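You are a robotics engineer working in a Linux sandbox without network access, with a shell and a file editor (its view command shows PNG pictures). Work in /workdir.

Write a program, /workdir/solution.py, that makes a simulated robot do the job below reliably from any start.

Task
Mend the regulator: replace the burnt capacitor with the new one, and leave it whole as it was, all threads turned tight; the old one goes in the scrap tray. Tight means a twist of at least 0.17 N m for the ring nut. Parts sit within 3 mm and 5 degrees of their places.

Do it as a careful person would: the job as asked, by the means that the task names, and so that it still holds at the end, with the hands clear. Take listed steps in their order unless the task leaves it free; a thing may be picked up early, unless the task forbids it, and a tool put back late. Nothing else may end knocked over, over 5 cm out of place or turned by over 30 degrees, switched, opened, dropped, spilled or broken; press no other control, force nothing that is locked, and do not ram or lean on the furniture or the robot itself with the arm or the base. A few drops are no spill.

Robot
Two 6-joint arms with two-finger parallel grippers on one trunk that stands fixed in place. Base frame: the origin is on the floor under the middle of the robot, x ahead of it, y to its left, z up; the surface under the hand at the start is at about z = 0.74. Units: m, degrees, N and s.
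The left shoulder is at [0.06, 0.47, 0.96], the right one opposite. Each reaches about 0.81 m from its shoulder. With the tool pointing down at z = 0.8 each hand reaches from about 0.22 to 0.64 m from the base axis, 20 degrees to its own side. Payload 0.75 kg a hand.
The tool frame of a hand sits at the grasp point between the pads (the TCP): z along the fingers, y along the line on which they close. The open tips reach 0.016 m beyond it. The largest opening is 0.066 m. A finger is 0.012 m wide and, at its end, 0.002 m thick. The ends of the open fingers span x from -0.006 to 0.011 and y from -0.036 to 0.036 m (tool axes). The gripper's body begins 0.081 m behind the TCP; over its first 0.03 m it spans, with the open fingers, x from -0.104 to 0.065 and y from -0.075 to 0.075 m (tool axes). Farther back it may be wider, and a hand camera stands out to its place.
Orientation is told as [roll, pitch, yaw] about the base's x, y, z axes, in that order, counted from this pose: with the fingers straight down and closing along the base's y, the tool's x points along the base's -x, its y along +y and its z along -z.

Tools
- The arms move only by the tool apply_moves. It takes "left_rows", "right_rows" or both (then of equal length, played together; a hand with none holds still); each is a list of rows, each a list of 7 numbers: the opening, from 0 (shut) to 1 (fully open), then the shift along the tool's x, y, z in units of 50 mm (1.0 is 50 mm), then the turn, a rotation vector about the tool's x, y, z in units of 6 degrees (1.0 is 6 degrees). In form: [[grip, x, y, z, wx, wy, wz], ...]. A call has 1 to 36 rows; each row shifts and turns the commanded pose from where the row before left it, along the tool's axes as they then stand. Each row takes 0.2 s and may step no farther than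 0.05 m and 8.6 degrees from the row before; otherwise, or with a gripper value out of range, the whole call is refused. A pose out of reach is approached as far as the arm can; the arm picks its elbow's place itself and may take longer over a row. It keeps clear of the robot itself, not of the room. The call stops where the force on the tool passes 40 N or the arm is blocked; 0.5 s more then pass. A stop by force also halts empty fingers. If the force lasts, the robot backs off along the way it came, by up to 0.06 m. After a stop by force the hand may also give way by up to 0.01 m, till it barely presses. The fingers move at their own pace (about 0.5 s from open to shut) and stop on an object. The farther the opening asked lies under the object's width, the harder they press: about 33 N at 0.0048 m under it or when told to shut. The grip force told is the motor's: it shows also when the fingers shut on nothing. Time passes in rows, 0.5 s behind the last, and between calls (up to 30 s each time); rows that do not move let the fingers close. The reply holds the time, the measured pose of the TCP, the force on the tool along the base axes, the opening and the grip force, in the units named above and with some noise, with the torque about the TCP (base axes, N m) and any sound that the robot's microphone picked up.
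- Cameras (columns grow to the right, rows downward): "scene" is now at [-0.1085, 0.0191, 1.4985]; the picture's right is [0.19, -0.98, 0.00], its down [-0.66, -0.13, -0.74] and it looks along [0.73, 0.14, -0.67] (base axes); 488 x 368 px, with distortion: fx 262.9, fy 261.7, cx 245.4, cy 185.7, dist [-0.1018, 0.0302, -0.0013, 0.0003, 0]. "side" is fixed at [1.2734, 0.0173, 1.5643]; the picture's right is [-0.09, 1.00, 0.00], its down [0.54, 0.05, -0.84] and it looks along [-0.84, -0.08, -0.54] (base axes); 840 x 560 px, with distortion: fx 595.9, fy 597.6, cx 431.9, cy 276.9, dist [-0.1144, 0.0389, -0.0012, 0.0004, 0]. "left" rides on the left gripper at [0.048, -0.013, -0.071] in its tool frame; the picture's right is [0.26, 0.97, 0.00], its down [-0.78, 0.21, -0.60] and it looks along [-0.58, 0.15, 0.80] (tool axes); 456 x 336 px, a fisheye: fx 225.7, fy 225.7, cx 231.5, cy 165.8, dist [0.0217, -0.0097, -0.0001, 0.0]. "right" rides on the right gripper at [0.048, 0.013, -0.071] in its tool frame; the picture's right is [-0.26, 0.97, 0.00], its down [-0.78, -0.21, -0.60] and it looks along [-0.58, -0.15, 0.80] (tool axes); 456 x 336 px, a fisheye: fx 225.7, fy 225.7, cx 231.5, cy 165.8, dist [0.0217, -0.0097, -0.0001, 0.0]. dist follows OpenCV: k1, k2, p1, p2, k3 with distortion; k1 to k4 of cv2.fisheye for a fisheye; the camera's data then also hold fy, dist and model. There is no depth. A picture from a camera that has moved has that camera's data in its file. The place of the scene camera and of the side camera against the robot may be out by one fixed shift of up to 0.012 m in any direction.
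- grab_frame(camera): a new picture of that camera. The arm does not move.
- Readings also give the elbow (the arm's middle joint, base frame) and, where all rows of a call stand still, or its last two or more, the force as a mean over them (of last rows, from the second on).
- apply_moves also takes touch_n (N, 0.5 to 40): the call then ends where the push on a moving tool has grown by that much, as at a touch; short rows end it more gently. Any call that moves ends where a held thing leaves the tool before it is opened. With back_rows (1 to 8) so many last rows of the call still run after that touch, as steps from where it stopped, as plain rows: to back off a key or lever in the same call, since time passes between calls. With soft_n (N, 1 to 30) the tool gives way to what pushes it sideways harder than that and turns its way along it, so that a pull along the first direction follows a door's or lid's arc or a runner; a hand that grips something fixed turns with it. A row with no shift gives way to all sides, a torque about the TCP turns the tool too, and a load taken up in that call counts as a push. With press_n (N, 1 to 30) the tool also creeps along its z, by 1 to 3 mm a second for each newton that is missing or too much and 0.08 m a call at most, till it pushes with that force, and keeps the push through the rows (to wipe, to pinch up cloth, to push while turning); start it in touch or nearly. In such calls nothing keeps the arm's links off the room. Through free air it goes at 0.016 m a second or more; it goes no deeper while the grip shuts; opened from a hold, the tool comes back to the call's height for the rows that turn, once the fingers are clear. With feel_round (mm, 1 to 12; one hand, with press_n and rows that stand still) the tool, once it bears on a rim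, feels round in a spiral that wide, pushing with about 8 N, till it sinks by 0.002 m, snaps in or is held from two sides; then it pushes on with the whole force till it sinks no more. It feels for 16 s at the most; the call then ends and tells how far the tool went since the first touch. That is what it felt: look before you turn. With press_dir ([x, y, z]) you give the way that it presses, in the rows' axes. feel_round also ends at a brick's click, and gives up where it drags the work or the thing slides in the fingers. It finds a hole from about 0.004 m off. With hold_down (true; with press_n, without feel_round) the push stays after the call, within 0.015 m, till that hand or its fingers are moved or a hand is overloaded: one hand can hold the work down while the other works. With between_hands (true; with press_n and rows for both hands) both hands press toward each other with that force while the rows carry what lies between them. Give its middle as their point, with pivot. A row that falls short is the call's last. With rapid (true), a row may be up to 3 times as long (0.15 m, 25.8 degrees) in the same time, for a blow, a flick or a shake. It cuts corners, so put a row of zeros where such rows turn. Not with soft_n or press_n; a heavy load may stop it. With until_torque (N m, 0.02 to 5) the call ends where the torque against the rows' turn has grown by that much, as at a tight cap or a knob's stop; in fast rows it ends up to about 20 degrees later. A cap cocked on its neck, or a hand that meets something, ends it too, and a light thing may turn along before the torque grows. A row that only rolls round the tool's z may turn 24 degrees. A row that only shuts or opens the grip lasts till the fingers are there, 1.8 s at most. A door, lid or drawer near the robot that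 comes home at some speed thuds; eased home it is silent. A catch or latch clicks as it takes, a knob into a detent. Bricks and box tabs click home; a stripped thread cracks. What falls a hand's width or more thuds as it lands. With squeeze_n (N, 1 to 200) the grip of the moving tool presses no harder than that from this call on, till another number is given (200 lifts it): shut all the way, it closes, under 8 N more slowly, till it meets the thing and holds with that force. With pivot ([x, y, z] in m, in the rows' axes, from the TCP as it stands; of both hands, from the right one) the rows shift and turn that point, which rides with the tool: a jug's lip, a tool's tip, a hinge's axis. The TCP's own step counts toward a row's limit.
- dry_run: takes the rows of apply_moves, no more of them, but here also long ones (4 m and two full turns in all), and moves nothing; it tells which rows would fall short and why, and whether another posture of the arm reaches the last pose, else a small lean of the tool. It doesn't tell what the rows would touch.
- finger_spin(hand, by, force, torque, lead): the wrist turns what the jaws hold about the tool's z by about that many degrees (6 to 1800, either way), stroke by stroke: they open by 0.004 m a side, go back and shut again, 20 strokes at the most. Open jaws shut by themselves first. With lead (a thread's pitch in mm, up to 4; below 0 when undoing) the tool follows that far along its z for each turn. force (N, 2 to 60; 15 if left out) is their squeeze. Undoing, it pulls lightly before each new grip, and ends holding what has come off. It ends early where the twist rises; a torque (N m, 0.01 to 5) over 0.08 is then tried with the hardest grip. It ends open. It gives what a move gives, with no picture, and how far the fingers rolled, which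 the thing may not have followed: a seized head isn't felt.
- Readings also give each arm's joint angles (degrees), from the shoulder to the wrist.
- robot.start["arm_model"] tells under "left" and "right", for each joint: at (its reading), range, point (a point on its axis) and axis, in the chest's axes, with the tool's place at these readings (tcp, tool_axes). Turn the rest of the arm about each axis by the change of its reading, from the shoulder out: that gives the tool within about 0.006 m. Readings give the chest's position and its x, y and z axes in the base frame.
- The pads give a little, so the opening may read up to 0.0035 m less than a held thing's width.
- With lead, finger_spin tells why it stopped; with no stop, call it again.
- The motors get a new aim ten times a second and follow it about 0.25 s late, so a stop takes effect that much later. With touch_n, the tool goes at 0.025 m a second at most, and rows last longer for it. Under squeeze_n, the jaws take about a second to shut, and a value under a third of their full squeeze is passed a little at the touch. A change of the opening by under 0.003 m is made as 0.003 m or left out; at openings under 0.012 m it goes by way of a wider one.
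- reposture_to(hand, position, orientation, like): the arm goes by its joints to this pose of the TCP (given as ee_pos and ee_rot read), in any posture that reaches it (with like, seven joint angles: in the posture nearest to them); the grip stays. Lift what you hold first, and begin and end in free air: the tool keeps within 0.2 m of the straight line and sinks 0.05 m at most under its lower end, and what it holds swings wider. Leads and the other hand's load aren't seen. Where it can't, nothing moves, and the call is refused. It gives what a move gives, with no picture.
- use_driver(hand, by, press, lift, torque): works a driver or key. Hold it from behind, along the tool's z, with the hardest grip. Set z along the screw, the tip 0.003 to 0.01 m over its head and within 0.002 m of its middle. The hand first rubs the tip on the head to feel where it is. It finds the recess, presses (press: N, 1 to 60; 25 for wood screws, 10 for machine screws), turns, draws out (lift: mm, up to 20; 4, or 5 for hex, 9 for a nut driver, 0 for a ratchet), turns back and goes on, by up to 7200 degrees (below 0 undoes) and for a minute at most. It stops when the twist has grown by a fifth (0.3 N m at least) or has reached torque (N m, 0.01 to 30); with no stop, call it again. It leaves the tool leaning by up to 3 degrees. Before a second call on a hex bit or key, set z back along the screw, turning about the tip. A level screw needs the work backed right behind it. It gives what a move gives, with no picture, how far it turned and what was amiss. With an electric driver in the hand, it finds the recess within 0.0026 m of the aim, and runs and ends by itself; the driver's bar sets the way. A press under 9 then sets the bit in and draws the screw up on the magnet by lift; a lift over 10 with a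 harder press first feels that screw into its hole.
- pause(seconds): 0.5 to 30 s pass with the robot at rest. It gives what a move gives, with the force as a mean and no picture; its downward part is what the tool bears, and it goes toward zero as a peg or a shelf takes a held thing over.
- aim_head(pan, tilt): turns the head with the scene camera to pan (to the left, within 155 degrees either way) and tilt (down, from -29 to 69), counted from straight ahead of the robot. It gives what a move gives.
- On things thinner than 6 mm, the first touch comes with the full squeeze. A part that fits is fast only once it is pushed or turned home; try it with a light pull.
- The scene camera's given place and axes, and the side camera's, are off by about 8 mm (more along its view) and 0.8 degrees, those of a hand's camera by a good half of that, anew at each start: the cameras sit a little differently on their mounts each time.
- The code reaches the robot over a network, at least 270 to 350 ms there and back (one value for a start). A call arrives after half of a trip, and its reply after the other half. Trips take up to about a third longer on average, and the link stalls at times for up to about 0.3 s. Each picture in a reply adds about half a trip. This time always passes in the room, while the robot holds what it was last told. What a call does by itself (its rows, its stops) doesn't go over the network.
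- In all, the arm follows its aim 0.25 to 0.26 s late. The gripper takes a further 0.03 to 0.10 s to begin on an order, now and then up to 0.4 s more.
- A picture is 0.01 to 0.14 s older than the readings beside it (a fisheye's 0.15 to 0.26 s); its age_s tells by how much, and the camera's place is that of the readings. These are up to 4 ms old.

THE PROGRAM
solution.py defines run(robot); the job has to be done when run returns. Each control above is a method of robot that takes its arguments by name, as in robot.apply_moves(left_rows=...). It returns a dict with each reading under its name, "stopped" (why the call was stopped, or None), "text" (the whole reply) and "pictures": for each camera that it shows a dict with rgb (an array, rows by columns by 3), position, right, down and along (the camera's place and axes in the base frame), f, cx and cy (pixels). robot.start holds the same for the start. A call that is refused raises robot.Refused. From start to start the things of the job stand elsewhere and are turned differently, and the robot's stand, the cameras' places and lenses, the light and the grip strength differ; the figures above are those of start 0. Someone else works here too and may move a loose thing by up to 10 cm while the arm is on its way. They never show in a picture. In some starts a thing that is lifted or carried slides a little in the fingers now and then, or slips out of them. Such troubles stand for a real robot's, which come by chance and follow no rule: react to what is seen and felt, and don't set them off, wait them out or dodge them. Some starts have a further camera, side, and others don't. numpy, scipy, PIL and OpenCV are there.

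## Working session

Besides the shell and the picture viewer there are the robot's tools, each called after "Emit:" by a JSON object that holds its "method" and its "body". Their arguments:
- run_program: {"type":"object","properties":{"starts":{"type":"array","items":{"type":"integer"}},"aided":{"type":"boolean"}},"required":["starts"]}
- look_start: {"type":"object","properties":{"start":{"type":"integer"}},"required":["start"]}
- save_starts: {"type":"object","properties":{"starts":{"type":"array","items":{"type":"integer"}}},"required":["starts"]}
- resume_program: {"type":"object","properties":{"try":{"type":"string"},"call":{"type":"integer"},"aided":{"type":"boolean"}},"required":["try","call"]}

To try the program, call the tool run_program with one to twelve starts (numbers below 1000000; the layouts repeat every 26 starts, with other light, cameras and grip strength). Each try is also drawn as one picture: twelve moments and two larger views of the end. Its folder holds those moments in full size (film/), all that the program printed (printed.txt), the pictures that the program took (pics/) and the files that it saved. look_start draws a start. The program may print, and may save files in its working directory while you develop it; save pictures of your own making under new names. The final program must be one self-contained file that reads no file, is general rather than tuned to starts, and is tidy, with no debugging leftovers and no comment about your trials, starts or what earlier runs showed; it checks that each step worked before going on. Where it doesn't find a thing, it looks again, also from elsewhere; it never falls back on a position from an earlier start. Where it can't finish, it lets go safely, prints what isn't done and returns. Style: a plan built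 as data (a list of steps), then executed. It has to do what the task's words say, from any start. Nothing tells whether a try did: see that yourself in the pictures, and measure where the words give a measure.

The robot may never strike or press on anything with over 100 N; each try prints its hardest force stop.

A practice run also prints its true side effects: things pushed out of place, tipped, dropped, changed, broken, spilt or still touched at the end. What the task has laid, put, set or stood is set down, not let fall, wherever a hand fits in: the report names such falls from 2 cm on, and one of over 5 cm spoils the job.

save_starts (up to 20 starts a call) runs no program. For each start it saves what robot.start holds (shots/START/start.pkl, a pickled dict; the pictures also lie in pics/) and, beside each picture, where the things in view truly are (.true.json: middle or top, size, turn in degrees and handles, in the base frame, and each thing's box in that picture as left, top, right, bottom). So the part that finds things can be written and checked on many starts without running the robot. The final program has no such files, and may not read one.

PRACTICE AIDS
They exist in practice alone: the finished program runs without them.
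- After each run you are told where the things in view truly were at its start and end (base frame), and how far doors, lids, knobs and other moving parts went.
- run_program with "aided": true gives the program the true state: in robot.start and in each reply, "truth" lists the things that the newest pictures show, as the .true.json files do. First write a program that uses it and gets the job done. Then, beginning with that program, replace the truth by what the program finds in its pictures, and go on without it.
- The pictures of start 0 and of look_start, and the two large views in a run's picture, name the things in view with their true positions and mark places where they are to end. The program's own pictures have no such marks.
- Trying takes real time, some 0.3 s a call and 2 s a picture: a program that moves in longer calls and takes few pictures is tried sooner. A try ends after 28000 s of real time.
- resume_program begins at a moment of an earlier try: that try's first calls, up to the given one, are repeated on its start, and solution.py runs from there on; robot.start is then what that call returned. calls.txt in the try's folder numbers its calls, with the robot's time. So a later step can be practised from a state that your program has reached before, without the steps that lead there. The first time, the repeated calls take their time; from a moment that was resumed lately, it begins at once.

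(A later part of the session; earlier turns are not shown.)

```bash
cd /workdir; cat dev/v1.py dev/f1.py
```

```text
# ---------------------------------------------------------------- pictures

def features(rgb):
    """Log brightness and two log colour ratios; shadows hardly change the ratios."""
    v = np.log(np.asarray(rgb, np.float32) + 20.0)
    return np.stack([v.mean(-1), 4 * (v[..., 0] - v[..., 1]), 3 * (v[..., 1] - v[..., 2])], -1)


COLOURS = {
    'unknown': (128, 128, 128), 'table': (200, 170, 128), 'board': (150, 126, 110), 'cream': (215, 213, 185),
    'slate': (80, 84, 92), 'black': (42, 42, 44), 'brass': (175, 135, 55), 'red': (200, 52, 52),
    'green': (58, 118, 78), 'white': (225, 223, 210), 'blue': (45, 85, 160), 'steel': (150, 150, 150),
    'board edge': (110, 88, 62), 'brown': (125, 82, 58), 'polished brass': (215, 185, 90), 'gloss': (42, 42, 44),
    'hole': (105, 88, 62), 'ink': (150, 150, 135), 'red ink': (210, 160, 140),
}
GLARE = {'polished brass': (235, 232, 220), 'gloss': (130, 130, 140)}
MATERIALS = list(COLOURS)
SHADES = features([(colour, GLARE.get(name, colour)) for name, colour in COLOURS.items()])


class Picture:
    def __init__(self, data):
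        self.data = data
        self.rgb = np.asarray(data['rgb'])
        self.size = self.rgb.shape[:2]
        self.smooth = cv2.GaussianBlur(self.rgb.astype(np.float32), (0, 0), 0.7)
        self.told = frame(data['position'], nearest_rotation(np.array([data[k] for k in ('right', 'down', 'along')]).T))
        self.blocked = np.zeros(self.size, bool)
        if data['model'] == 'fisheye':
            v, u = np.indices(self.size)
            self.blocked = np.hypot(u - data['cx'], v - data['cy']) > 1.04 * data['f']

    def project(self, X):
        """Pixels of points that are given in the camera's axes."""
        d, k = self.data, self.data['dist']
        if d['model'] == 'fisheye':
            r = np.hypot(X[..., 0], X[..., 1]) + 1e-12
            th = np.arctan2(r, X[..., 2])
            t2 = np.minimum(th * th, 3.0)
            s = th * (1 + t2 * (k[0] + t2 * (k[1] + t2 * (k[2] + t2 * k[3])))) / r
            a, b = X[..., 0] * s, X[..., 1] * s
        else:
            z = np.maximum(X[..., 2], 1e-3)
            x, y = X[..., 0] / z, X[..., 1] / z
            r2 = np.minimum(x * x + y * y, 4.0)
            s = 1 + r2 * (k[0] + r2 * (k[1] + r2 * k[4]))
            a = x * s + 2 * k[2] * x * y + k[3] * (r2 + 2 * x * x)
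            b = y * s + k[2] * (r2 + 2 * y * y) + 2 * k[3] * x * y
        return np.stack([d['f'] * a + d['cx'], d['fy'] * b + d['cy']], -1)

    def open_at(self, uv):
        """Which pixels lie inside the picture and clear of the fingers."""
        u, v = np.round(uv[..., 0]).astype(int), np.round(uv[..., 1]).astype(int)
        inside = (u > 2) & (u < self.size[1] - 3) & (v > 2) & (v < self.size[0] - 3)
        return inside & ~self.blocked[np.where(inside, v, 0), np.where(inside, u, 0)]

    def hiding(self, hulls):
        """This picture with the convex hulls of some sets of points (in the camera's axes) blocked out."""
        mask, t = np.zeros(self.size, np.uint8), np.linspace(0, 1, 6)[:, None, None, None]
        for corners in hulls:
            points = (corners[None, :, None] * t + corners[None, None, :] * (1 - t)).reshape(-1, 3)
            points = points[points[:, 2] > 0.005]
            if len(points):
                cv2.fillConvexPoly(mask, cv2.convexHull(np.round(self.project(points)).astype(np.int32)), 1)
        pic = copy.copy(self)
        pic.blocked = self.blocked | (cv2.dilate(mask, np.ones((5, 5), np.uint8)) > 0)
        return pic

    def sample(self, uv):
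        flat = uv.reshape(-1, uv.shape[-2], 2).astype(np.float32)
        return cv2.remap(self.smooth, flat, None, cv2.INTER_LINEAR, borderMode=cv2.BORDER_REPLICATE).reshape(*uv.shape[:-1], 3)


# ---------------------------------------------------------------- shapes (sizes in mm)

def corners(lo, hi):
    return np.array(list(itertools.product(*zip(lo, hi))))


class Box:
    """A block. Its edges are sampled every step (never, if that is 0), leaving out rounded corners."""

    def __init__(self, x, y, z, material, step=3.0, sides=None, corner=0.0):
        self.lo, self.hi = np.array([x, y, z], float).T * MM
        self.materials = np.array([MATERIALS.index(m) for m in (sides or material, sides or material, material)])
        points, along = [np.zeros((0, 3))], [np.zeros((0, 3))]
        for a in range(0 if not step else 2 if corner else 3):
            lo, hi = self.lo[a] + corner * MM, self.hi[a] - corner * MM
            n = max(1, int((hi - lo) / (step * MM)))
            for i in (self.lo, self.hi):
                for j in (self.lo, self.hi):
                    p = np.empty((n, 3))
                    p[:, a] = lo + (np.arange(n) + 0.5) / n * (hi - lo)
                    p[:, (a + 1) % 3], p[:, (a + 2) % 3] = i[(a + 1) % 3], j[(a + 2) % 3]
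                    points.append(p)
                    along.append(np.tile(np.eye(3)[a], (n, 1)))
        self.points, self.along = np.vstack(points), np.vstack(along)

    def edges(self, eye):
        return self.points, self.along

    def hit(self, eye, rays):
        rays = np.where(abs(rays) < 1e-9, 1e-9, rays)
        a, b = (self.lo - eye) / rays, (self.hi - eye) / rays
        near = np.minimum(a, b)
        t = near.max(1)
        return np.where((t < np.maximum(a, b).min(1)) & (t > 0), t, np.inf), near.argmax(1)


class Drum:
    """An upright cylinder."""

    def __init__(self, radius, z, material, step=1.5, x=0.0, sides=None):
        self.centre, self.radius, self.z = np.array([x, 0.0]) * MM, radius * MM, np.array(z, float) * MM
        self.materials, self.step = np.array([MATERIALS.index(m) for m in (sides or material, sides or material, material)]), step

    def edges(self, eye):
        if not self.step:
            return np.zeros((0, 3)), np.zeros((0, 3))
        n = max(8, int(2 * np.pi * self.radius / (self.step * MM)))
        m = max(1, int((self.z[1] - self.z[0]) / (self.step * MM)))
        ring = np.arange(n) * 2 * np.pi / n
        d = eye[:2] - self.centre
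        side = np.arctan2(d[1], d[0]) + np.array([-1, 1]) * np.arccos(min(1.0, self.radius / (np.hypot(*d) + 1e-9)))
        a = np.r_[ring, ring, np.repeat(side, m)]
        z = np.r_[np.repeat(self.z, n), np.tile(self.z[0] + (np.arange(m) + 0.5) / m * (self.z[1] - self.z[0]), 2)]
        along = np.c_[-np.sin(a), np.cos(a), 0 * a]
        along[2 * n:] = UP
        return np.c_[self.centre + self.radius * np.c_[np.cos(a), np.sin(a)], z], along

    def hit(self, eye, rays):
        o = eye[:2] - self.centre
        a, b = (rays[:, :2] ** 2).sum(1) + 1e-12, rays[:, :2] @ o
        disc = b * b - a * (o @ o - self.radius ** 2)
        root = np.sqrt(np.maximum(disc, 0))
        caps = (self.z - eye[2]) / np.where(abs(rays[:, 2:]) < 1e-9, 1e-9, rays[:, 2:])
        wall = (-b - root) / a
        t = np.maximum(wall, caps.min(1))
        inside = (disc > 0) & (t < np.minimum((-b + root) / a, caps.max(1))) & (t > 0)
        return np.where(inside, t, np.inf), np.where(wall == t, 0, 2)


class Placed:
    """A shape at a pose within a larger whole."""

    def __init__(self, shape, pose):
        self.shape, self.pose, self.back, self.materials = shape, pose, inv(pose), shape.materials

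    def edges(self, eye):
        points, along = self.shape.edges(apply(self.back, eye))
        return apply(self.pose, points), along @ self.pose[:3, :3].T

    def hit(self, eye, rays):
        return self.shape.hit(apply(self.back, eye), rays @ self.pose[:3, :3])


def cast(scene, eye, rays):
    """Range, material and a face number of what each ray meets first. A scene is a list of (shapes, pose)."""
    depth, material, face = np.full(len(rays), np.inf), np.zeros(len(rays), int), np.zeros(len(rays), int)
    for shapes, pose in scene:
        o, r = apply(inv(pose), eye), rays @ pose[:3, :3]
        for shape in shapes:
            t, f = shape.hit(o, r)
            nearer = t < depth
            depth[nearer], material[nearer], face[nearer] = t[nearer], shape.materials[f[nearer]], f[nearer]
    return depth, material, face


# ---------------------------------------------------------------- finding things by their edges

def outline(pic, camera, shapes, pose, scene, clip=True):
    """The edge points of some shapes that the camera should see, in the shapes' axes, with the way that
    they run and the change of colour across them, without and with glare (zero where it isn't known)."""
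    eye = camera[:3, 3]
    parts = [s.edges(apply(inv(pose), eye)) for s in shapes]
    P, D = np.vstack([p for p, _ in parts]), np.vstack([d for _, d in parts])
    if clip:
        keep = pic.open_at(pic.project(apply(inv(camera) @ pose, P)))
        P, D = P[keep], D[keep]
    if not len(P):
        return P, D, np.zeros((0, 2, 3))
    rays = apply(pose, P) - eye
    dist = np.linalg.norm(rays, axis=1)
    rays = unit(rays)
    across = np.cross(rays, D @ pose[:3, :3].T)
    n, wide = len(P), 1.2 / pic.data['f'] * unit(across)
    depth, material, face = (v.reshape(3, n) for v in cast(scene, eye, np.vstack([rays + wide, rays - wide, rays])))
    jump = abs(np.minimum(depth[0], 9) - np.minimum(depth[1], 9)) > 0.03 * dist
    step = (material[0] != material[1]) | (face[0] != face[1]) | jump
    keep = (depth[2] > dist - 0.7 * MM) & step & (np.linalg.norm(across, axis=1) > 0.15) & (depth[:2].min(0) > 0.9 * dist)
    change = (SHADES[material[0]] - SHADES[material[1]]) * (material[:2] > 0).all(0)[:, None, None]
    return P[keep], D[keep], change[keep]


def image_edges(pic, T, P, D):
    """Pixels, tangents and normals of edge points under the pose T (shapes in the camera's axes)."""
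    X = apply(T, P)
    uv = pic.project(X)
    tangent = unit(pic.project(X + 1e-4 * D @ T[:3, :3].T) - uv)
    return uv, tangent, np.c_[-tangent[:, 1], tangent[:, 0]]


def likeness(step, change):
    """How much a measured colour step looks like the edge that is expected: 0 to 1."""
    step, size = step[..., None, :], np.linalg.norm(change, axis=-1)
    along = (step * unit(change)).sum(-1)
    cosine = along / (np.linalg.norm(step, axis=-1) + 1e-6)
    known = np.tanh(np.maximum(along, 0) / (0.1 + 0.25 * size)) * np.clip(cosine / 0.6, 0, 1)
    return np.where(size > 0, known, 0.5 * np.tanh(abs(step[..., 0]) / 0.12)).max(-1)


def match_edges(pic, uv, tangent, normal, change, reach):
    """For each point, the best edge within reach along its normal: its place in the picture and its likeness."""
    s = np.arange(-2 * reach - 4, 2 * reach + 5) / 2
    line = uv[:, None] + s[None, :, None] * normal[:, None]
    colour = sum(pic.sample(line + k * tangent[:, None]) for k in (-1.3, 0, 1.3)) / 3
    shade = features(colour)
    like = likeness(shade[:, 8:] - shade[:, :-8], change[:, None]) * pic.open_at(line[:, 4:-4])
    strength = np.linalg.norm(colour[:, 4:-2] - colour[:, 2:-4], axis=-1)
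    mid, s, rows = strength[:, 1:-1], s[4:-4], np.arange(len(uv))
    like = like * ((mid >= strength[:, 2:]) & (mid > strength[:, :-2]))
    i = (like * np.sqrt(mid / (mid.max(1, keepdims=True) + 1e-6)) * np.exp(-0.5 * (s / reach) ** 2)).argmax(1)
    a, b, c = (strength[rows, i + k] for k in range(3))
    offset = s[i] + 0.5 * np.clip(0.5 * (a - c) / np.minimum(a - 2 * b + c, -1e-9), -1, 1)
    return uv + offset[:, None] * normal, like[rows, i]


def agreement(pic, camera, shapes, pose, scene):
    """How well the picture bears out some shapes at a pose (0 to 1).
    Edges of every direction have to agree, so that a thing that has slid along its length scores low."""
    P, D, change = outline(pic, camera, shapes, pose, scene)
    if len(P) < 12:
        return 0.0
    uv, tangent, normal = image_edges(pic, inv(camera) @ pose, P, D)
    target, like = match_edges(pic, uv, tangent, normal, change, 2)
    hit = like * np.exp(-0.5 * ((target - uv) ** 2).sum(1) / 1.2 ** 2)
    glare = (pic.sample(uv[:, None] + [[-2], [2]] * normal[:, None])[..., 1] > 232).all(1)
    best = np.maximum(hit, np.where(glare, 0.25, np.where(change[:, 0].any(1), 1.0, 0.5)))
    angles = np.arange(12) * np.pi / 12
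    share = (normal @ [np.cos(angles), np.sin(angles)]) ** 4 + 0.02
    return float((hit.sum() / best.sum() + (hit @ share / (best @ share)).min()) / 2)


class Fit:
    """One rigid thing in a fit: its shapes, its pose, and where it was believed to be."""

    def __init__(self, shapes, pose):
        self.shapes, self.pose, self.prior = shapes, pose, pose


def refine(pic, tool, mount, things, cov, backdrop, reaches):
    """Moves the tool (a Fit that carries the camera at mount) and the things till their edges lie on the picture's.
    Takes the covariance of their poses, and gives what is left of it."""
    fits, weight = [tool] + things, np.linalg.inv(cov)
    for reach in reaches:
        scene = [(t.shapes, t.pose) for t in things] + backdrop
        found = []
        for t in things:
            P, D, change = outline(pic, tool.pose @ mount, t.shapes, t.pose, scene)
            if len(P):
                uv, tangent, normal = image_edges(pic, inv(tool.pose @ mount) @ t.pose, P, D)
                found.append((t, P, normal, *match_edges(pic, uv, tangent, normal, change, reach)))
        for _ in range(3):
            A, b = weight.copy(), weight @ np.concatenate([between(f.pose, f.prior) for f in fits])
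            view = inv(tool.pose @ mount)
            for t, P, normal, target, like in found:
                W = apply(t.pose, P)
                uv = pic.project(apply(view, W))
                miss = ((target - uv) * normal).sum(1)
                g = np.stack([((pic.project(apply(view, W + 1e-5 * e)) - uv) * normal).sum(1) / 1e-5 for e in np.eye(3)], 1)
                J, k = np.zeros((len(P), len(b))), 6 * fits.index(t)
                J[:, :6] = -np.c_[g, np.cross(W - tool.pose[:3, 3], g)]
                J[:, k:k + 6] = np.c_[g, np.cross(W - t.pose[:3, 3], g)]
                w = like ** 2 / (1 + (miss / (0.3 * reach)) ** 2) / (0.75 * reach) ** 2
                A += J.T @ (J * w[:, None])
                b += J.T @ (w * miss)
            cov = np.linalg.inv(A)
            for f, d in zip(fits, (cov @ b).reshape(-1, 6)):
                f.pose = nudged(f.pose, d)
    return cov


def scan(pic, camera, shapes, around, radius, swing, backdrop, allowed, count=4):
    """Scores and likeliest poses of a thing at allowed places within a radius and a swing of yaw (degrees) of a pose."""
    eye, view = camera[:3, 3], inv(camera)
    far = np.linalg.norm(around[:3, 3] - eye)
    size = max(np.linalg.norm(s.edges(eye)[0][:, :2], axis=1).max(initial=0) for s in shapes)
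    pixels = np.clip(0.3 * size * pic.data['f'] / far, 1.5, 3.5)
    fine, shade = pixels * far / pic.data['f'], features(cv2.GaussianBlur(pic.smooth, (0, 0), 0.3 * pixels))
    n = int(np.ceil(min(radius, 0.15 * far) / fine))
    square = lambda k: np.mgrid[-k:k + 1, -k:k + 1].reshape(2, -1).T
    offsets, tile = fine * square(n), fine * (2 * n + 1)
    turns = int(np.radians(swing) * size / fine)
    found = []
    for centre in tile * square(int(round(radius / tile))):
        moves = centre + offsets
        moves = moves[(np.linalg.norm(moves, axis=1) <= radius) & allowed(around[:3, 3] + moves @ np.eye(2, 3))]
        outlined = None
        for yaw in np.linspace(-swing, swing, 2 * turns + 3)[1:-1] if len(moves) else []:
            pose = nudged(around, np.r_[centre, 0, 0, 0, np.radians(yaw)])
            if outlined is None or yaw > outlined + 25:
                edges = outline(pic, camera, shapes, pose, [(shapes, pose)] + backdrop, clip=False)
                known = np.flatnonzero(edges[2][:, 0].any(1))
                P, D, change = (e[known[::len(known) // 70 + 1]] for e in edges)
                outlined = yaw
            if len(P) < 12:
                continue
            normal = 0.7 * pixels * image_edges(pic, view @ pose, P, D)[2]
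            uv = pic.project((apply(view @ pose, P) + ((moves - centre) @ view[:3, :2].T)[:, None]).astype(np.float32))
            sides = [cv2.remap(shade, (uv + k * normal).astype(np.float32), None, cv2.INTER_NEAREST) for k in (1, -1)]
            score = np.where(pic.open_at(uv), likeness(sides[0] - sides[1], change), 0.2).mean(1)
            found += [(score[i], nudged(pose, np.r_[moves[i] - centre, 0, 0, 0, 0])) for i in np.argsort(score)[-2:]]
    best = []
    for score, pose in sorted(found, key=lambda f: -f[0])[:200]:
        if len(best) < count and all(gap(pose, b)[0] > 2.5 * fine for _, b in best):
            best.append((score, pose))
    return best


# ---------------------------------------------------------------- the fingers in a hand's own camera

# Corners of a finger in the tool's axes (mm), y counted from its pad: far edge, tip, near edge.
FINGER_LINES = [((-21.1, 5.6, -40.0), (-0.9, 0.0, 16.0), 24), ((-0.9, 0.0, 16.0), (8.7, 0.1, 16.1), 5),
                ((8.7, 2.1, 16.3), (15.1, 15.3, -15.0), 14)]
FINGER_HULLS = [
    [(-0.9, 0, 16), (8.7, 0, 16.2), (8.7, 2.1, 16.3), (-29, 7, -60), (-29, 22, -60), (15.5, 3.2, -17), (15.5, 16, -17),
     (15.5, 7, -54), (15.5, 20, -54)],
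    [(16 + 9 * np.cos(a), y, -39 + 9 * np.sin(a)) for a in np.arange(12) * np.pi / 6 for y in (4, 23.5)]
    + [(x, y, -66) for x in (-20, 22) for y in (7, 25)],
]


def finger_edges(width):
    P, D = [], []
    for side in (-1, 1):
        for a, b, n in FINGER_LINES:
            a, b = np.array(a) * MM, np.array(b) * MM
            margin = min(0.25, 2 * MM / np.linalg.norm(b - a))
            P.append((a + np.linspace(margin, 1 - margin, n)[:, None] * (b - a) + [0, width / 2, 0]) * [1, side, 1])
            D.append(np.tile(unit(b - a) * [1, side, 1] * side, (n, 1)))
    return np.vstack(P), np.vstack(D)


def finger_hulls(width):
    return [(np.array(hull) * MM + [0, width / 2, 0]) * [1, side, 1] for side in (-1, 1) for hull in FINGER_HULLS]


def without_fingers(pic, mount, width):
    return pic.hiding(apply(inv(mount), hull) for hull in finger_hulls(width))


def fit_mount(pic, nominal, width):
    """Where the camera sits on the tool, from the outlines of the dark fingers. Also gives the share that matched."""
    P, D = finger_edges(width)
    value = cv2.GaussianBlur(pic.rgb.max(2).astype(np.float32), (0, 0), 0.7)
    weight, mount, rows = spread(4.5, 0.4) ** -2.0, nominal, np.arange(len(P))
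    for reach in (36, 20, 10, 5, 3):
        uv, _, normal = image_edges(pic, inv(mount), P, D)
        s = np.arange(-reach - 3, reach + 3.01, 0.25)
        line = uv[:, None] - s[None, :, None] * normal[:, None]
        profile = map_coordinates(value, [line[..., 1], line[..., 0]], order=1, mode='nearest')
        rise = profile[:, 8:] - profile[:, :-8]
        inside = np.pad(profile, ((0, 0), (8, 0)), mode='edge')[:, :rise.shape[1]]
        score = rise * np.clip((100 - inside) / 30, 0.01, 1)
        i = np.clip(score.argmax(1), 2, rise.shape[1] - 3)
        a, b, c = rise[rows, i - 2], rise[rows, i], rise[rows, i + 2]
        offset = s[i + 4] + 0.5 * np.clip(0.5 * (a - c) / np.minimum(a - 2 * b + c, -1e-9), -1, 1)
        target, like = uv - offset[:, None] * normal, np.clip(score[rows, i] / 25, 0, 1)
        for soften in (4, 2, 1, 1):
            uv = pic.project(apply(inv(mount), P))
            miss = ((target - uv) * normal).sum(1)
            J = np.stack([((pic.project(apply(inv(nudged(mount, 1e-5 * e)), P)) - uv) * normal).sum(1) / 1e-5 for e in np.eye(6)], 1)
            w = like / (1 + (miss / (0.12 * reach * soften)) ** 2) / (0.15 * reach) ** 2
            mount = nudged(mount, np.linalg.solve(J.T @ (J * w[:, None]) + np.diag(weight), J.T @ (w * miss) + weight * between(mount, nominal)))
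    return mount, float((like * (abs(miss) < 0.8)).mean())
```

```bash
cd /workdir; cat dev/m1.py dev/harness.py dev/off.py dev/rep.py dev/show.py; cat dev/t34.py dev/t36.py dev/g.sh dev/f.sh
```

```text
# ---------------------------------------------------------------- arms

JOINTS = [0, 1, 3, 4, 5, 6]
WRIST, REACH = 0.2, 0.57
OPENING = 0.066
GIVE = np.radians([0.3, 0.32, 0.28, 0.4, 0.4, 0.0])
DRAG = np.radians([[-0.04, -1.07, -0.38, -0.04, -0.1, 0.0], [0.04, 0.59, 0.35, 0.04, 0.1, 0.0]])


class Arm:
    """The kinematics of one arm."""

    def __init__(self, start, side):
        model = start['arm_model'][side]
        chest = frame(start['chest position'], nearest_rotation(np.array(start['chest axes']).T))
        self.at, self.range = np.radians(model['at'])[JOINTS], np.radians(model['range'])[JOINTS]
        self.points = apply(chest, np.array(model['point'])[JOINTS])
        self.axes = unit(np.array(model['axis'])[JOINTS]) @ chest[:3, :3].T
        self.tool = chest @ frame(model['tcp'], nearest_rotation(np.array(model['tool_axes']).T))
        self.shoulder = self.points[1]

    def chain(self, q):
        """The tool's pose and its Jacobian."""
        R, t, axes, points = np.eye(3), np.zeros(3), np.empty((6, 3)), np.empty((6, 3))
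        for j in range(6):
            axes[j], points[j] = R @ self.axes[j], R @ self.points[j] + t
            R = R @ cv2.Rodrigues(self.axes[j] * (q[j] - self.at[j]))[0]
            t = points[j] - R @ self.points[j]
        T = frame(t, R) @ self.tool
        return T, np.vstack([np.cross(axes, T[:3, 3] - points).T, axes.T])

    def forward(self, q):
        return self.chain(q)[0]

    def solve(self, T, q):
        for _ in range(25):
            now, J = self.chain(q)
            miss = between(now, T)
            if abs(miss).max() < 2e-6:
                break
            step = np.linalg.solve(J.T @ J + 1e-5 * np.eye(6), J.T @ miss)
            q = q + step * min(1.0, 0.3 / abs(step).max())
        return q

    def stretch(self, T):
        """How far the wrist is from the shoulder with the tool at T."""
        return np.linalg.norm(apply(T, [0, 0, -WRIST]) - self.shoulder)


def line(A, B, step, degrees=5.5):
    """Poses on the straight way from A to B, without A."""
    dist, angle = gap(A, B)
    n = max(1, int(np.ceil(max(dist / step, angle / degrees))))
    return [nudged(A, between(A, B) * (i + 1) / n) for i in range(n)]


class Hand:
    """Moves one hand to true poses, making up for the joints' friction and for the errors of their readings.
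    skew holds those errors as all pictures so far tell them, offset as the last picture does."""

    def __init__(self, link, start, side):
        self.link, self.side, self.arm = link, side, Arm(start, side)
        self.offset, self.skew, self.looked = np.zeros(6), np.zeros(6), False
        self.drag, self.grip = DRAG.copy(), 1.0
        self.update(start)
        pic = Picture(start['pictures'][side])
        self.mount = fit_mount(pic, inv(self.read) @ pic.told, self.width)[0]

    def update(self, reply):
        value = lambda name: np.array(reply[f'{self.side}_{name}'], float)
        self.read = frame(value('ee_pos'), Rotation.from_euler('xyz', value('ee_rot'), degrees=True).as_matrix()) @ DOWN
        self.q = self.arm.solve(self.read, np.radians(value('joint angles'))[JOINTS])
        self.force, self.torque = value('wrist_force'), value('ft_torque')
        self.width, self.squeeze = float(value('width')), float(value('grasp_force'))

    @property
    def pose(self):
        return self.arm.forward(self.q + self.offset)

    def posture(self, pose):
        """The joint angles for a pose, with the elbow up and the wrist bent down."""
        q = self.arm.solve(pose, np.radians([45, 35, 80, 0, 60, 0]))
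        if q[4] < 0:
            q = self.arm.solve(pose, q * [1, 1, 1, 1, -1, 1] + [0, 0, 0, np.pi, 0, np.pi])
        return wrap(q - self.offset, 2 * np.pi)

    def strain(self, pose):
        """Above 1 where a pose is out of reach, too near the end of a joint's range or has the wrist nearly straight."""
        q = self.posture(pose)
        room = np.minimum(q - self.arm.range[:, 0], self.arm.range[:, 1] - q).min()
        return max(self.arm.stretch(pose) / REACH, 1.1 - room, 1.25 - q[4])

    def halfway(self, pose):
        """A pose between the present one and another, turned the way round that the wrist can follow."""
        return frame((self.pose[:3, 3] + pose[:3, 3]) / 2, self.arm.forward((self.q + self.posture(pose)) / 2 + self.offset)[:3, :3])

    def lead(self):
        """How far each joint's aim lies beyond the joint, judged by its motor's torque."""
        T, J = self.arm.chain(self.q)
        lever = J[:3, :3].T - np.cross(J[3:, :3].T, WRIST * T[:3, 2])
        return -GIVE * np.r_[lever @ self.force, J[3:, 3:].T @ self.torque]

    def rows(self, path, grip, push):
        """Rows that take the hand along a path of true poses and end with a push, and each joint's last travel."""
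        q, lead = self.q, self.lead()
        aims, travel = [self.arm.forward(q + lead)], np.zeros(6)
        for i, pose in enumerate(path):
            step = self.arm.solve(pose, q + self.offset) - self.offset - q
            travel = np.where(step * travel > 0, travel + step, step)
            lead = lead + (np.where(step > 0, self.drag[1], self.drag[0]) - lead) * np.minimum(0.85, abs(travel) / np.radians(0.15))
            if i == 0:
                aims += line(aims[-1], self.arm.forward(q + lead), 0.04)
            q = q + step
            aims += line(aims[-1], self.arm.forward(q + lead), 0.048, 8.0)
        if push is not None:
            strain = GIVE * (self.arm.chain(q)[1][:3].T @ push)
            lead = lead + (np.where(strain > 0, self.drag[1], self.drag[0]) - lead) * np.minimum(1, abs(strain) / np.radians(0.3))
            aims += line(aims[-1], self.arm.forward(q + lead + strain), 0.005)
        return steps(aims, grip), travel

    def send(self, rows, **options):
        for i in range(0, len(rows), 36):
            reply = self.link.call('apply_moves', **{self.side + '_rows': rows[i:i + 36]}, **options)
            if reply['stopped']:
                break
        self.grip = rows[-1][0]
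        return reply['stopped']

    def move(self, *poses, grip=None, step=0.03, push=None, **options):
        """Goes through the poses; tells why it was stopped, if it was."""
        path = [self.pose]
        for pose in poses:
            path += line(path[-1], pose, step)
        rows, travel = self.rows(path[1:], self.grip if grip is None else grip, push)
        stopped = self.send(rows + [row(rows[-1][0])] * 2, **options)
        if not stopped and not options and push is None:
            seen = np.clip(self.lead(), DRAG[0] - np.radians(0.5), DRAG[1] + np.radians(0.5))
            for k, moved in enumerate((travel < -np.radians(1), travel > np.radians(1))):
                self.drag[k, 1:3] += 0.5 * (moved * (seen - self.drag[k]))[1:3]
        return stopped

    def settle(self, pose, mm=0.8, tries=5, **options):
        """Goes to a pose and corrects till the hand reads it."""
        for _ in range(tries):
            stopped = self.move(pose, **options)
            dist, angle = gap(self.pose, pose)
            if stopped or (dist < mm * MM and angle < 0.6 * mm):
                break
        return stopped

    def ease(self):
        """Takes the strain out of the joints, so that the hand doesn't jump when it lets go."""
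        aim = self.arm.forward(self.q + self.lead())
        return self.send(steps([aim] + line(aim, self.arm.forward(self.q), 0.01), self.grip))

    def roll(self, degrees, **options):
        """Rolls about the tool's own axis, clockwise as seen from the wrist."""
        n = int(abs(degrees) / 20.1) + 1
        return self.send([row(self.grip, spin=(0, 0, np.radians(degrees) / n))] * n, **options)

    def fingers(self, width, **options):
        return self.send([row(min(1.0, width / OPENING))], **options)


def row(grip, move=(0, 0, 0), spin=(0, 0, 0)):
    return [float(v) for v in (grip, *np.divide(move, 0.05), *np.degrees(spin) / 6)]


def steps(aims, grip):
    return [row(grip, s[:3, 3], rotvec(s[:3, :3])) for s in (inv(a) @ b for a, b in zip(aims, aims[1:]))]


class Link:
    """Passes calls to the robot and their readings to the hands."""

    def __init__(self, robot):
        self.robot, self.heard = robot, ''
        self.hands = [Hand(self, robot.start, side) for side in ('left', 'right')]

    def call(self, name, **arguments):
        reply = getattr(self.robot, name)(**arguments)
        self.heard = ' '.join(line for line in reply['text'].splitlines() if line.startswith('heard'))
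        for hand in self.hands:
            if hand.side + '_ee_pos' in reply:
                hand.update(reply)
        return reply


# ================================================================ DEV HARNESS
import builtins, pickle, time, os, traceback
np.set_printoptions(suppress=True, linewidth=220, precision=1)
def note(*a):
    with open('dbg.txt', 'a') as f: builtins.print(*a, file=f)
def rpy(T): return Rotation.from_matrix((T @ DOWN)[:3, :3]).as_euler('xyz', degrees=True)
def fmt(T): return f'{T[:3,3]*1000}{rpy(T)}'
def fmo(T): return f"{T[:3,3]*1000}{Rotation.from_matrix(T[:3,:3]).as_euler('xyz', degrees=True)}"
def mmdeg(d): return np.r_[d[:3]*1000, np.degrees(d[3:])]
DEV = {'n': 0, 'truth': None, 'pics': 0}
_call = Link.call
def call(self, name, **a):
    r = _call(self, name, **a); DEV['n'] += 1
    if r.get('truth'): DEV['truth'] = r['truth']
    DEV['text'] = r['text']
    s = f"#{DEV['n']} {name[:6]} t={r.get('time_s')}"
    for h in self.hands:
        if (h.side + '_rows' in a or a.get('hand') == h.side) and name != 'dry_run':
            s += f" {h.side[0].upper()}{len(a.get(h.side + '_rows', []))} {fmt(h.pose)} F{h.force} T{np.round(h.torque*100).astype(int)} w{h.width*1000:.1f} g{h.squeeze:.0f}"
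    s += ' ' + ' '.join(f'{k}={np.round(v,2) if not isinstance(v,str) else v}' for k, v in a.items() if 'rows' not in k)
    extra = [l for l in r['text'].split('\n') if l.strip() and not l.startswith(('left_', 'right_', 'time_s', 'chest', 'head', 'left joints', 'right joints'))]
    note(s, ('STOP ' + str(r['stopped'])[:100]) if r.get('stopped') else '', extra if extra and name != 'grab_frame' else '')
    return r
Link.call = call
def truth(name): return [t for t in DEV['truth'] if t['name'] == name and 'centre' in t][0]
def checkpoint(job, tag):
    robot, job.link.robot = job.link.robot, None
    def plain(o):
        return o
    with open(f"ck_{DEV['n']:03d}_{tag}.pkl", 'wb') as f:
        P = pickle.Pickler(f); P.persistent_id = lambda o: o.__name__ if isinstance(o, type) and globals().get(o.__name__) is o and o.__module__ == __name__ else None
        P.dump((job, DEV))
    job.link.robot = robot
    note(f"== checkpoint {DEV['n']} {tag}")
def restore(robot, path):
    with open(path, 'rb') as f:
        U = pickle.Unpickler(f); U.persistent_load = lambda n: globals()[n]
        job, dev = U.load()
    DEV.update(dev); job.link.robot = robot
    for n,t in job.bench.things.items(): t.shapes=SHAPES[n]
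    return job
def draw(pic, camera, scene, only=None, sc=2, gamma=0.8):
    im = cv2.resize(((pic.rgb[:, :, ::-1] / 255.) ** gamma * 255).astype(np.uint8), None, fx=sc, fy=sc, interpolation=cv2.INTER_CUBIC)
    cs, _ = cv2.findContours(cv2.resize(pic.blocked.astype(np.uint8), None, fx=sc, fy=sc, interpolation=cv2.INTER_NEAREST), cv2.RETR_LIST, cv2.CHAIN_APPROX_SIMPLE); cv2.drawContours(im, cs, -1, (255, 100, 0), 1)
    for shapes, pose in (only or scene):
        P, D, ch = outline(pic, camera, shapes, pose, scene)
        if not len(P): continue
        for u, c in zip((pic.project(apply(inv(camera) @ pose, P)) + 0.5) * sc - 0.5, ch): cv2.circle(im, tuple(np.round(u * 16).astype(int)), 12, (0, 255, 0) if c.any() else (255, 0, 255), -1, cv2.LINE_AA, 4)
    return im
def grid(ims, cols=2, out='/workdir/v/a.png'):
    ims = list(ims); h = max(i.shape[0] for i in ims); w = max(i.shape[1] for i in ims)
    ims = [cv2.copyMakeBorder(i, 0, h - i.shape[0], 0, w - i.shape[1], 0) for i in ims]
    while len(ims) % cols: ims.append(np.zeros_like(ims[0]))
    cv2.imwrite(out, np.vstack([np.hstack(ims[i:i + cols]) for i in range(0, len(ims), cols)]))

NAMES={'brown job board':'board','scrap tray':'tray','regulator base':'regulator','regulator cover':'cover','ring nut':'nut','speed knob':'knob','burnt capacitor':'burnt capacitor','new capacitor':'new capacitor'}
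def tposes(truth):
    return {NAMES[t['name']]:(standing(*t['centre'][:2],t['foot_top_z'][0],t['yaw']),t.get('tilt',0)) for t in truth or [] if t['name'] in NAMES and 'foot_top_z' in t and 'centre' in t}
def truthline():
    tp=tposes(DEV['truth'])
    out=[]
    for n,(p,t) in tp.items():
        if n in('board','tray'): continue
        if 'regulator' in tp and n in SEATS and gap(p,tp['regulator'][0]@SEATS[n])[0]<.06:
            d=inv(tp['regulator'][0]@SEATS[n])@p; out.append(f"{n[:5]} seat{np.round(d[:3,3]*1e3).astype(int)} y{yaw_of(d):.0f} t{t}")
        else: out.append(f"{n[:5]} {np.round(p[:3,3]*1e3).astype(int)} y{yaw_of(p):.0f} t{t}")
    return ' | '.join(out)
if 'Bench' in globals():
    _look,_align,_grip,_picture,_search,_inspect=Bench.look,Bench.align,Bench.check_grip,Bench.picture,Bench.search,Bench.inspect
    def picture(self,hand):
        pic=_picture(self,hand)
        if DEV['truth']: note('     T:',truthline())
        return pic
    def align(self,*a):
        r=_align(self,*a); DEV['scores']={t.name[:5]:round(s,2) for t,s in r[0].items()}; return r
    def search(self,pic,camera,thing,*a):
        t0=time.process_time(); r=_search(self,pic,camera,thing,*a); note('     search',thing.name,None if r[1] is None else fmo(r[1]@inv(r[2])),round(r[0],2),'lying' if r[1] is not None and r[2][2,2]<.5 else '',f'{time.process_time()-t0:.1f}s'); return r
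    def check_grip(self,pic,hand):
        t=self.held(hand); b=t.seat; r=_grip(self,pic,hand); note('     grip',t.name,round(r,2),'moved',mmdeg(between(b,t.seat)),'seat',t.seat[:3,3]*1e3); return r
    def inspect(self,hand,part):
        r=_inspect(self,hand,part); note('     inspect',part.name,round(r,2),mmdeg(between(SEATS[part.name],part.seat))); return r
    def look(self,hand,target,*a):
        before={n:(t.host.name if isinstance(t.host,Thing) else t.host.side if t.host else None,t.seat,t.rest) for n,t in self.things.items()}
        hs=[(h.q,h.offset,h.looked,h.width,h.mount,h.skew) for h in self.link.hands]; was=inv(target.pose)@hand.pose; cov=self.cov.copy()
        r=_look(self,hand,target,*a); pic=self.latest
        tp=tposes(DEV['truth'])
        note('     look',hand.side,target.name,r,DEV['scores'],'eps',mmdeg(between(hand.arm.forward(hand.q+hand.skew),hand.pose)),'rel',mmdeg(between(was,inv(target.pose)@hand.pose)),'err',mmdeg(between(tp[target.name][0],target.pose))[[0,1,5]] if target.name in tp else '')
        cv2.imwrite(f"l_{DEV['n']:03d}.jpg",draw(pic,hand.pose@hand.mount,self.scene(hand)))
        pickle.dump((pic.data,hand.side,target.name,a,before,hs,DEV['truth'],cov),open(f"k_{DEV['n']:03d}.pkl",'wb'))
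        return r
    Bench.look,Bench.align,Bench.check_grip,Bench.picture,Bench.search,Bench.inspect=look,align,check_grip,picture,search,inspect
    _attempt,_recover=Job.attempt,Job.recover
    def attempt(self,step,*a,**k):
        note('=====',step,a)
        try: r=_attempt(self,step,*a,**k)
        except Exception: note(traceback.format_exc()); raise
        self.bench.latest=None; checkpoint(self,step+''.join(x[:4] for x in a)); return r
    def recover(self):
        self.bench.latest=None; checkpoint(self,'trouble'); _recover(self)
    Job.attempt,Job.recover=attempt,recover
    def print(*a): note('!!!!',*a); builtins.print(f"#{DEV['n']}",*a)
def peek(job,camera):
    job.link.call('grab_frame',camera=camera); note('     T:',truthline())
def play(job,plan):
    for step in plan:
        if not job.attempt(*step): return print('NOT DONE',step)
import sys; sys.path.insert(0,'/workdir/dev')
exec(''.join(open('/workdir/dev/'+f).read() for f in ('g1.py','v1.py','f1.py','m1.py','w1.py','b1.py','j1.py','harness.py')))
Bench.look,Bench.align,Bench.check_grip,Bench.picture,Bench.search,Bench.inspect=_look,_align,_grip,_picture,_search,_inspect
print=builtins.print
class FakeRobot:
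    def __init__(s,st): s.start=pickle.load(open(f'/workdir/shots/{st}/start.pkl','rb'))
class FakeLink: pass
START=pickle.load(open('/workdir/shots/0/start.pkl','rb'))
def loadk(f):
    """bench, hand, target, pic, truth as they were before that look"""
    data,side,target,a,before,hs,truth,*cov=pickle.load(open(f,'rb'))
    link=FakeLink(); link.hands=[]
    for s,(q,off,looked,w,m,*rest) in zip(('left','right'),hs):
        h=Hand.__new__(Hand); h.side=s; h.arm=Arm(START,s); h.q,h.offset,h.width,h.mount=q,off,w,m; h.read=h.arm.forward(q); h.skew=rest[0] if cov else off; h.looked=looked if cov else True; link.hands.append(h)
    b=Bench(link); H={h.side:h for h in link.hands}
    for n,(host,seat,rest) in before.items():
        b[n].host=H.get(host) or (b[host] if host else None); b[n].seat=seat
        if cov: b[n].rest=rest
        elif host is None and seat is not None: b.place(b[n],seat,2,2)
    if cov: b.cov=cov[0]
    else: b.cov[:12,:12]*=0.02
    hand=H[side]; pic=without_fingers(Picture(data),hand.mount,hand.width); b.picture=lambda h:pic
    return b,hand,b[target],pic,{n:p for n,(p,t) in tposes(truth).items() if t<3}
import sys,re,numpy as np
for d in sys.argv[1:]:
    L=open(d+'/dbg.txt').read().split('\n'); print('=========',d)
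    step=''; tq=[]; 
    for i,l in enumerate(L):
        if l.startswith('====='): step=l[6:]
        if l.startswith('!!!!') and 'mended' not in l: print('  ',l)
        if 'STOP' in l and 'torque grew' not in l: print('  ',step,l[:220])
        m=re.match(r"\s+look (\w+) ([\w ]+?) (True|False) (\{.*?\})",l)
        if m:
            sc=eval(m[4]).get(m[2][:5],0)
            if sc<.42 and m[2]!='board': print('   low',step,m[1],m[2],sc, L[i-1][:0])
        m=re.match(r"\s+grip ([\w ]+?) ([\d.]+) moved \[(.*?)\]",l)
        if m and (float(m[2])<.33 or abs(np.array(m[3].split(),float)).max()>2.5): print('   ',step,l.strip())
        if 'inspect' in l: print('   ',l.strip(), '|', re.findall(r'(?:knob) seat\[[^]]*\] y-?\d+',' '.join(x for x in L[i-4:i] if 'T:' in x)) if 'knob' in l else '')
        if "'nut'" in step and 'refit' in step:
            m=re.search(r' R1 .*T\[(.*?)\] w(\S+) g(\d+)',l)
            if ' L1' in l or ' L9' in l or ' L8' in l: tq=[]
            if m and int(m[3])>10: tq.append(int(m[1].split()[2]))
            if 'inspect nut' in l: print('    twists',tq[-12:], 'grip',re.findall(r'w2\d\.\d g(\d+)','\n'.join(L[i-20:i]))[-1:])
import sys,pickle,cv2,numpy as np
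# show.py scale cols gamma files...
sc,cols,g=float(sys.argv[1]),int(sys.argv[2]),float(sys.argv[3]); ims=[]
for f in sys.argv[4:]:
    crop=None
    if ':' in f: f,c=f.split(':'); crop=list(map(int,c.split(',')))
    im=pickle.load(open(f,'rb'))[0]['rgb'][:,:,::-1] if f.endswith('pkl') else cv2.imread(f)
    if crop: im=im[crop[1]:crop[3],crop[0]:crop[2]]
    im=cv2.resize(((np.asarray(im)/255.)**g*255).astype(np.uint8),None,fx=sc,fy=sc,interpolation=cv2.INTER_CUBIC if sc>1 else cv2.INTER_AREA)
    cv2.putText(im,'/'.join(f.split('/')[-2:]),(5,14),0,0.5,(0,255,255),1); ims.append(im)
h=max(i.shape[0] for i in ims); w=max(i.shape[1] for i in ims)
ims=[cv2.copyMakeBorder(i,0,h-i.shape[0],0,w-i.shape[1],0) for i in ims]
while len(ims)%cols: ims.append(np.zeros_like(ims[0]))
cv2.imwrite('/workdir/v/a.png',np.vstack([np.hstack(ims[i:i+cols]) for i in range(0,len(ims),cols)]))
exec(open('/workdir/dev/off.py').read())
import glob
fs=[f for f in sorted(glob.glob('../runs/029_*/k_*.pkl')+glob.glob('../runs/030_*/k_*.pkl')) if pickle.load(open(f,'rb'))[2]=='new capacitor']+glob.glob('../runs/028_start2/k_21[468].pkl')
for mat,sides in (('black',None),('gloss','black'),('gloss','gloss')):
    SHAPES['new capacitor']=[Box((-9, 9), (-18, 18), (5, 31), mat, 1.5,sides)]
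    out=[]
    for f in fs:
        b,hand,target,pic,tp=loadk(f); sc={}
        def al(*a): r=_align(b,*a); sc.clear(); sc.update({t.name[:5]:round(s,2) for t,s in r[0].items()}); return r
        b.align=al; b.look(hand,target,0.13 if '028' in f else 0); out.append(sc.get('new c',0))
    print(mat,sides,out)
exec(open('/workdir/dev/off.py').read())
SHAPES['new capacitor']=[Box((-9, 9), (-18, 18), (6, 31), 'gloss', 1.5)]
lettering=lambda *a:0
F=shift(z=37*MM)@turn('x',180)
ims=[];acc=[]
for f,flip in [('028_start2/k_216',0),('028_start2/k_220',0),('028_start2/k_222',0),('031_start5/k_242',1),('031_start5/k_244',1),('031_start15/k_248',1),('031_start15/k_250',1)]:
    f='../runs/'+f+'.pkl'; b,hand,target,pic,tp=loadk(f)
    if '028' in f: b.place(target,standing(.4618,.1182-.0,.764,-105)@shift(0.0,0,0)@LYING,3,3); target.rest=LYING
    b.doubt([target],on_surface(2,2)); ok=b.look(hand,target,0); cam=hand.pose@hand.mount; pose=target.pose@(F if flip else np.eye(4))
    g=np.mgrid[36:1:-0.2,-22:22:0.2]; P=np.stack([9+0*g[0],g[1],g[0]],-1)*MM
    if apply(inv(pose),cam[:3,3])[0]<0: P[...,:2]*=-1
    im=pic.sample(pic.project(apply(inv(cam)@pose,P))); ims.append(im[...,::-1].astype(np.uint8)); acc.append(im.mean(-1)); print(f,ok,fmo(pose))
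ref=acc[4][37:137,35:185].astype(np.float32); al=[]
for a in acc[3:]:
    r=cv2.matchTemplate(a.astype(np.float32),ref,cv2.TM_CCOEFF_NORMED); v,u=np.unravel_index(r.argmax(),r.shape); print(r.max(),u,v); c=a[v:v+100,u:u+150]; al.append((c-np.percentile(c,10))/(np.percentile(c,98)-np.percentile(c,10)))
m=np.mean(al,0); ims.append(np.dstack([np.clip(m*255,0,255).astype(np.uint8)]*3)); grid(ims,4)
s=cv2.resize(m,(30,20),interpolation=cv2.INTER_AREA)
for r in s: print(''.join('#' if x>.47 else ' ' for x in r).join("''"))
grep -v -E "grab_f" $1 | sed -E 's/(cover|nut|knob|burnt) \[[^]]*\] y-?[0-9]+ t(0|90)( \| |$)//g' | cut -c1-${2:-230}
grep -v -E "grab_f|^#.*g[0-9]+ *$" $1 | cut -c1-${2:-250}
```

```bash
cd /workdir; grep -h "slipped" runs/0[23]*/dbg.txt | sort | uniq -c; grep -l "slipped" runs/0[23]*/dbg.txt; for d in runs/031_start1[0-4] runs/031_start16; do echo $d; awk '/===== refit \(.knob/,/===== replace/' $d/dbg.txt | grep -E "^#.*apply" | tail -12 | cut -c1-150; done
```

```text
runs/031_start12
#463 apply_ t=973.1 R6 [307.2 -51.3 823. ][  -0.1   13.4 -100.4] F[-5.7 -9.   3.6] T[-30  26   7] w28.8 g33   
#464 apply_ t=974.9 R4 [306.5 -50.  824.4][  -0.2   13.8 -100.3] F[ 7.5 12.2 -4.9] T[-33  13   7] w28.8 g33   
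#465 apply_ t=976.6 R4 [306.7 -51.9 825.3][   0.1   13.9 -100.2] F[ 7.3 12.1 -5.2] T[-27  30   0] w28.8 g33   
#466 apply_ t=978.3 R4 [309.2 -50.7 826.7][   0.4   13.7 -100.5] F[-6.6 -9.5  1.4] T[ 32 -16  -9] w28.8 g33   
#467 apply_ t=980.2 R5 [307.6 -52.6 822.4][   0.    13.4 -100.5] F[ 0.3 -0.1  3.8] T[13 -2 -6] w28.8 g33   
#468 apply_ t=981.9 R4 [306.7 -52.1 822.5][  -0.2   13.6 -100.4] F[ 3.2  5.8 -6. ] T[-13  -5   5] w28.8 g33   
#469 apply_ t=984.5 R9 [307.9 -52.8 811.9][  -0.2   13.4 -100.3] F[1.4 2.4 7.1] T[-32  14   8] w28.8 g33   
#470 apply_ t=986.8 R7 [308.2 -52.3 811.3][   0.1   13.4 -100.4] F[-1.  -2.2 14.6] T[-17  12   7] w28.8 g33   
#471 apply_ t=989.3 R8 [308.3 -52.  810.6][   0.2   13.8 -100.3] F[-1.7 -4.4 14.7] T[ 47 -25   1] w28.8 g33   ['heard: snap']
#472 apply_ t=990.9 R3 [308.2 -52.  810.7][   0.1   13.7 -100.3] F[ 4.3  6.3 -1.4] T[-18  12   7] w28.8 g33   
#473 apply_ t=993.0 R1 [308.3 -51.8 810.7][   0.2   13.8 -100.3] F[2.2 3.6 0.6] T[-29  22  -2] w42.9 g0   
#474 apply_ t=995.5 R8 [308.4 -49.7 861.3][   0.4   14.2 -100. ] F[ 0.7  2.1 -7.8] T[ 40 -16  -7] w42.9 g0   
runs/031_start13
#775 apply_ t=1444.7 R6 [315.1 -64.8 823. ][  0.   13.  -92.2] F[-1.3 -3.9  3.2] T[-15  25   5] w28.8 g33   
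#776 apply_ t=1446.4 R4 [315.2 -64.8 823.4][  0.   13.  -92.2] F[ 2.9  3.9 -6.8] T[ 18 -18  -7] w28.8 g33   
#777 apply_ t=1448.0 R4 [313.  -63.8 824.2][  0.   13.  -92.2] F[ 5.5  8.7 -6.6] T[2 2 1] w28.8 g33   
#778 apply_ t=1449.6 R4 [312.8 -63.6 824.6][  0.1  13.1 -91.7] F[ 4.4  6.1 -5.1] T[-12  -3   5] w28.8 g33   
#779 apply_ t=1451.2 R4 [315.1 -64.2 825. ][  0.   13.6 -91.6] F[4.  5.5 1.2] T[-25  12  14] w28.8 g33   
#780 apply_ t=1452.8 R4 [316.1 -63.2 826.3][ -0.   13.5 -92.2] F[-5.9 -9.   1.1] T[ 24 -15  -9] w28.8 g34   
#781 apply_ t=1455.4 R9 [312.9 -64.7 812.1][ -0.2  12.5 -91.8] F[-2.  -1.8  4.7] T[-13   2  12] w28.8 g33   
#782 apply_ t=1457.8 R8 [313.3 -64.2 811.4][ -0.1  13.4 -92.1] F[ 0.6  0.2 13.2] T[-2 -5  9] w28.8 g33   
#783 apply_ t=1460.5 R9 [313.6 -64.2 810.3][  0.   12.9 -92. ] F[-1.  -0.9 16.7] T[ 23 -22   8] w28.8 g33   ['heard: snap']
#784 apply_ t=1461.9 R3 [313.8 -64.2 810.7][  0.2  13.  -91.7] F[ 5.6  6.6 -1.4] T[-6 40 -3] w28.8 g33   
#785 apply_ t=1463.1 R1 [313.9 -64.2 810.8][  0.2  13.  -91.6] F[ 0.9  1.7 -2.1] T[ 16 -18  -6] w42.9 g0   
#786 apply_ t=1465.5 R8 [314.6 -64.  856.6][  0.5  13.  -91.8] F[ 1.3  1.4 -7.3] T[ 28 -16  -9] w42.9 g0   
runs/031_start14
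#500 apply_ t=974.0 R1 [ 294.3 -150.   758. ][ -0.2  15.3 -89. ] F[ 5.5  8.1 -1.4] T[-13  25   3] w28.8 g33   
#501 apply_ t=976.3 R7 [ 295.7 -149.3  781.8][  0.4  15.9 -88.5] F[ 1.8  2.9 -8.8] T[ 13 -18 -10] w28.8 g33   
#502 apply_ t=979.1 R10 [322.2 -53.  860.8][ -0.4  14.9 -93.2] F[ -7.8 -10.8   0.4] T[ 26 -13  -5] w28.8 g32   
#504 apply_ t=981.5 R4 [323.  -54.7 832.7][ -0.2  13.9 -93.1] F[2.2 1.6 4.4] T[-14  20  -5] w28.8 g33   
#506 apply_ t=984.5 R6 [322.1 -53.8 824.3][ -0.2  13.8 -93.1] F[0.8 0.4 4.4] T[-15  16   1] w28.8 g33   
#507 apply_ t=986.1 R4 [321.8 -52.6 823.9][ -0.2  14.1 -92.6] F[-5.4 -6.2  3.5] T[-22  15   4] w28.8 g33   
#508 apply_ t=988.7 R9 [322.  -50.  818.7][  0.1  14.5 -92.6] F[-1.6 -5.3 13.8] T[-24  20   3] w28.8 g33   
#509 apply_ t=991.8 R11 [321.6 -53.5 811.4][ -0.2  13.9 -93.1] F[-4.3 -5.5  7.8] T[ 25 -23  -4] w28.8 g34   
#510 apply_ t=994.6 R10 [322.2 -53.1 810.2][ -0.1  14.  -93.3] F[ 0.2  0.7 21.2] T[20 13 -1] w28.8 g33   ['heard: snap']
#511 apply_ t=996.2 R4 [321.9 -53.4 810.6][ -0.3  13.8 -93.1] F[ 2.9  3.6 -4.4] T[-26  18  -2] w28.8 g33   
#512 apply_ t=997.9 R1 [322.3 -53.2 810.4][ -0.2  14.  -93.1] F[ 2.9  4.7 -0.3] T[-17   6   4] w42.9 g0   
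#513 apply_ t=1000.3 R8 [323.1 -49.8 862.1][  0.1  14.7 -92.7] F[ 1.1  0.6 -7.4] T[ 26 -10  -7] w42.9 g0   
runs/031_start16
#484 apply_ t=938.1 R4 [304.9 -61.7 833.2][ -0.1  13.5 -96.5] F[1.5 2.  4.5] T[-26  27   4] w28.8 g33   
#486 apply_ t=940.9 R6 [307.2 -64.3 824.5][ -0.3  12.9 -96.6] F[-5.9 -9.5  3.2] T[-19  28   1] w28.8 g33   
#487 apply_ t=942.7 R5 [306.2 -61.  823.8][  0.1  12.8 -97.2] F[-4.4 -7.6  2.3] T[-9 21 -4] w28.8 g33   
#488 apply_ t=944.4 R4 [306.  -60.9 823.6][  0.2  12.9 -96.7] F[ 7.8 10.4 -5.1] T[-26   6   6] w28.8 g33   
#489 apply_ t=946.0 R4 [305.2 -62.  824.9][  0.2  13.  -96.7] F[ 7.4 11.7 -6.1] T[-7 -2  9] w28.8 g33   
#490 apply_ t=947.6 R4 [304.8 -62.3 823.4][ -0.1  12.9 -96.7] F[-6.3 -8.5  2. ] T[-13   1   9] w28.8 g34   
#491 apply_ t=949.2 R4 [305.5 -61.2 823.7][ -0.   13.1 -96.7] F[-6.1 -9.3  2.3] T[ 3 -6  2] w28.8 g33   
#492 apply_ t=951.9 R9 [303.4 -65.  812. ][ -0.4  12.4 -96.9] F[-2.6 -4.2  1.8] T[ 29 -19 -11] w28.8 g33   
#493 apply_ t=954.7 R10 [306.2 -62.2 809.8][  0.1  13.  -96.7] F[ 1.5  1.7 19.6] T[-23  14  15] w28.8 g33   ['heard: snap']
#494 apply_ t=956.3 R4 [305.9 -62.6 810.2][ -0.   12.9 -96.6] F[ 0.1  0.8 -7.9] T[ 35 -19 -12] w28.8 g33   
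#495 apply_ t=957.6 R1 [305.9 -62.2 811.3][ -0.   12.8 -96.6] F[-0.9 -1.1 -7.8] T[ 29 -17 -13] w42.9 g0   
#496 apply_ t=960.0 R8 [303.7 -64.2 852. ][ -0.2  12.7 -96.6] F[ 1.   2.5 -7.6] T[ 25 -25  -3] w42.9 g0   
```

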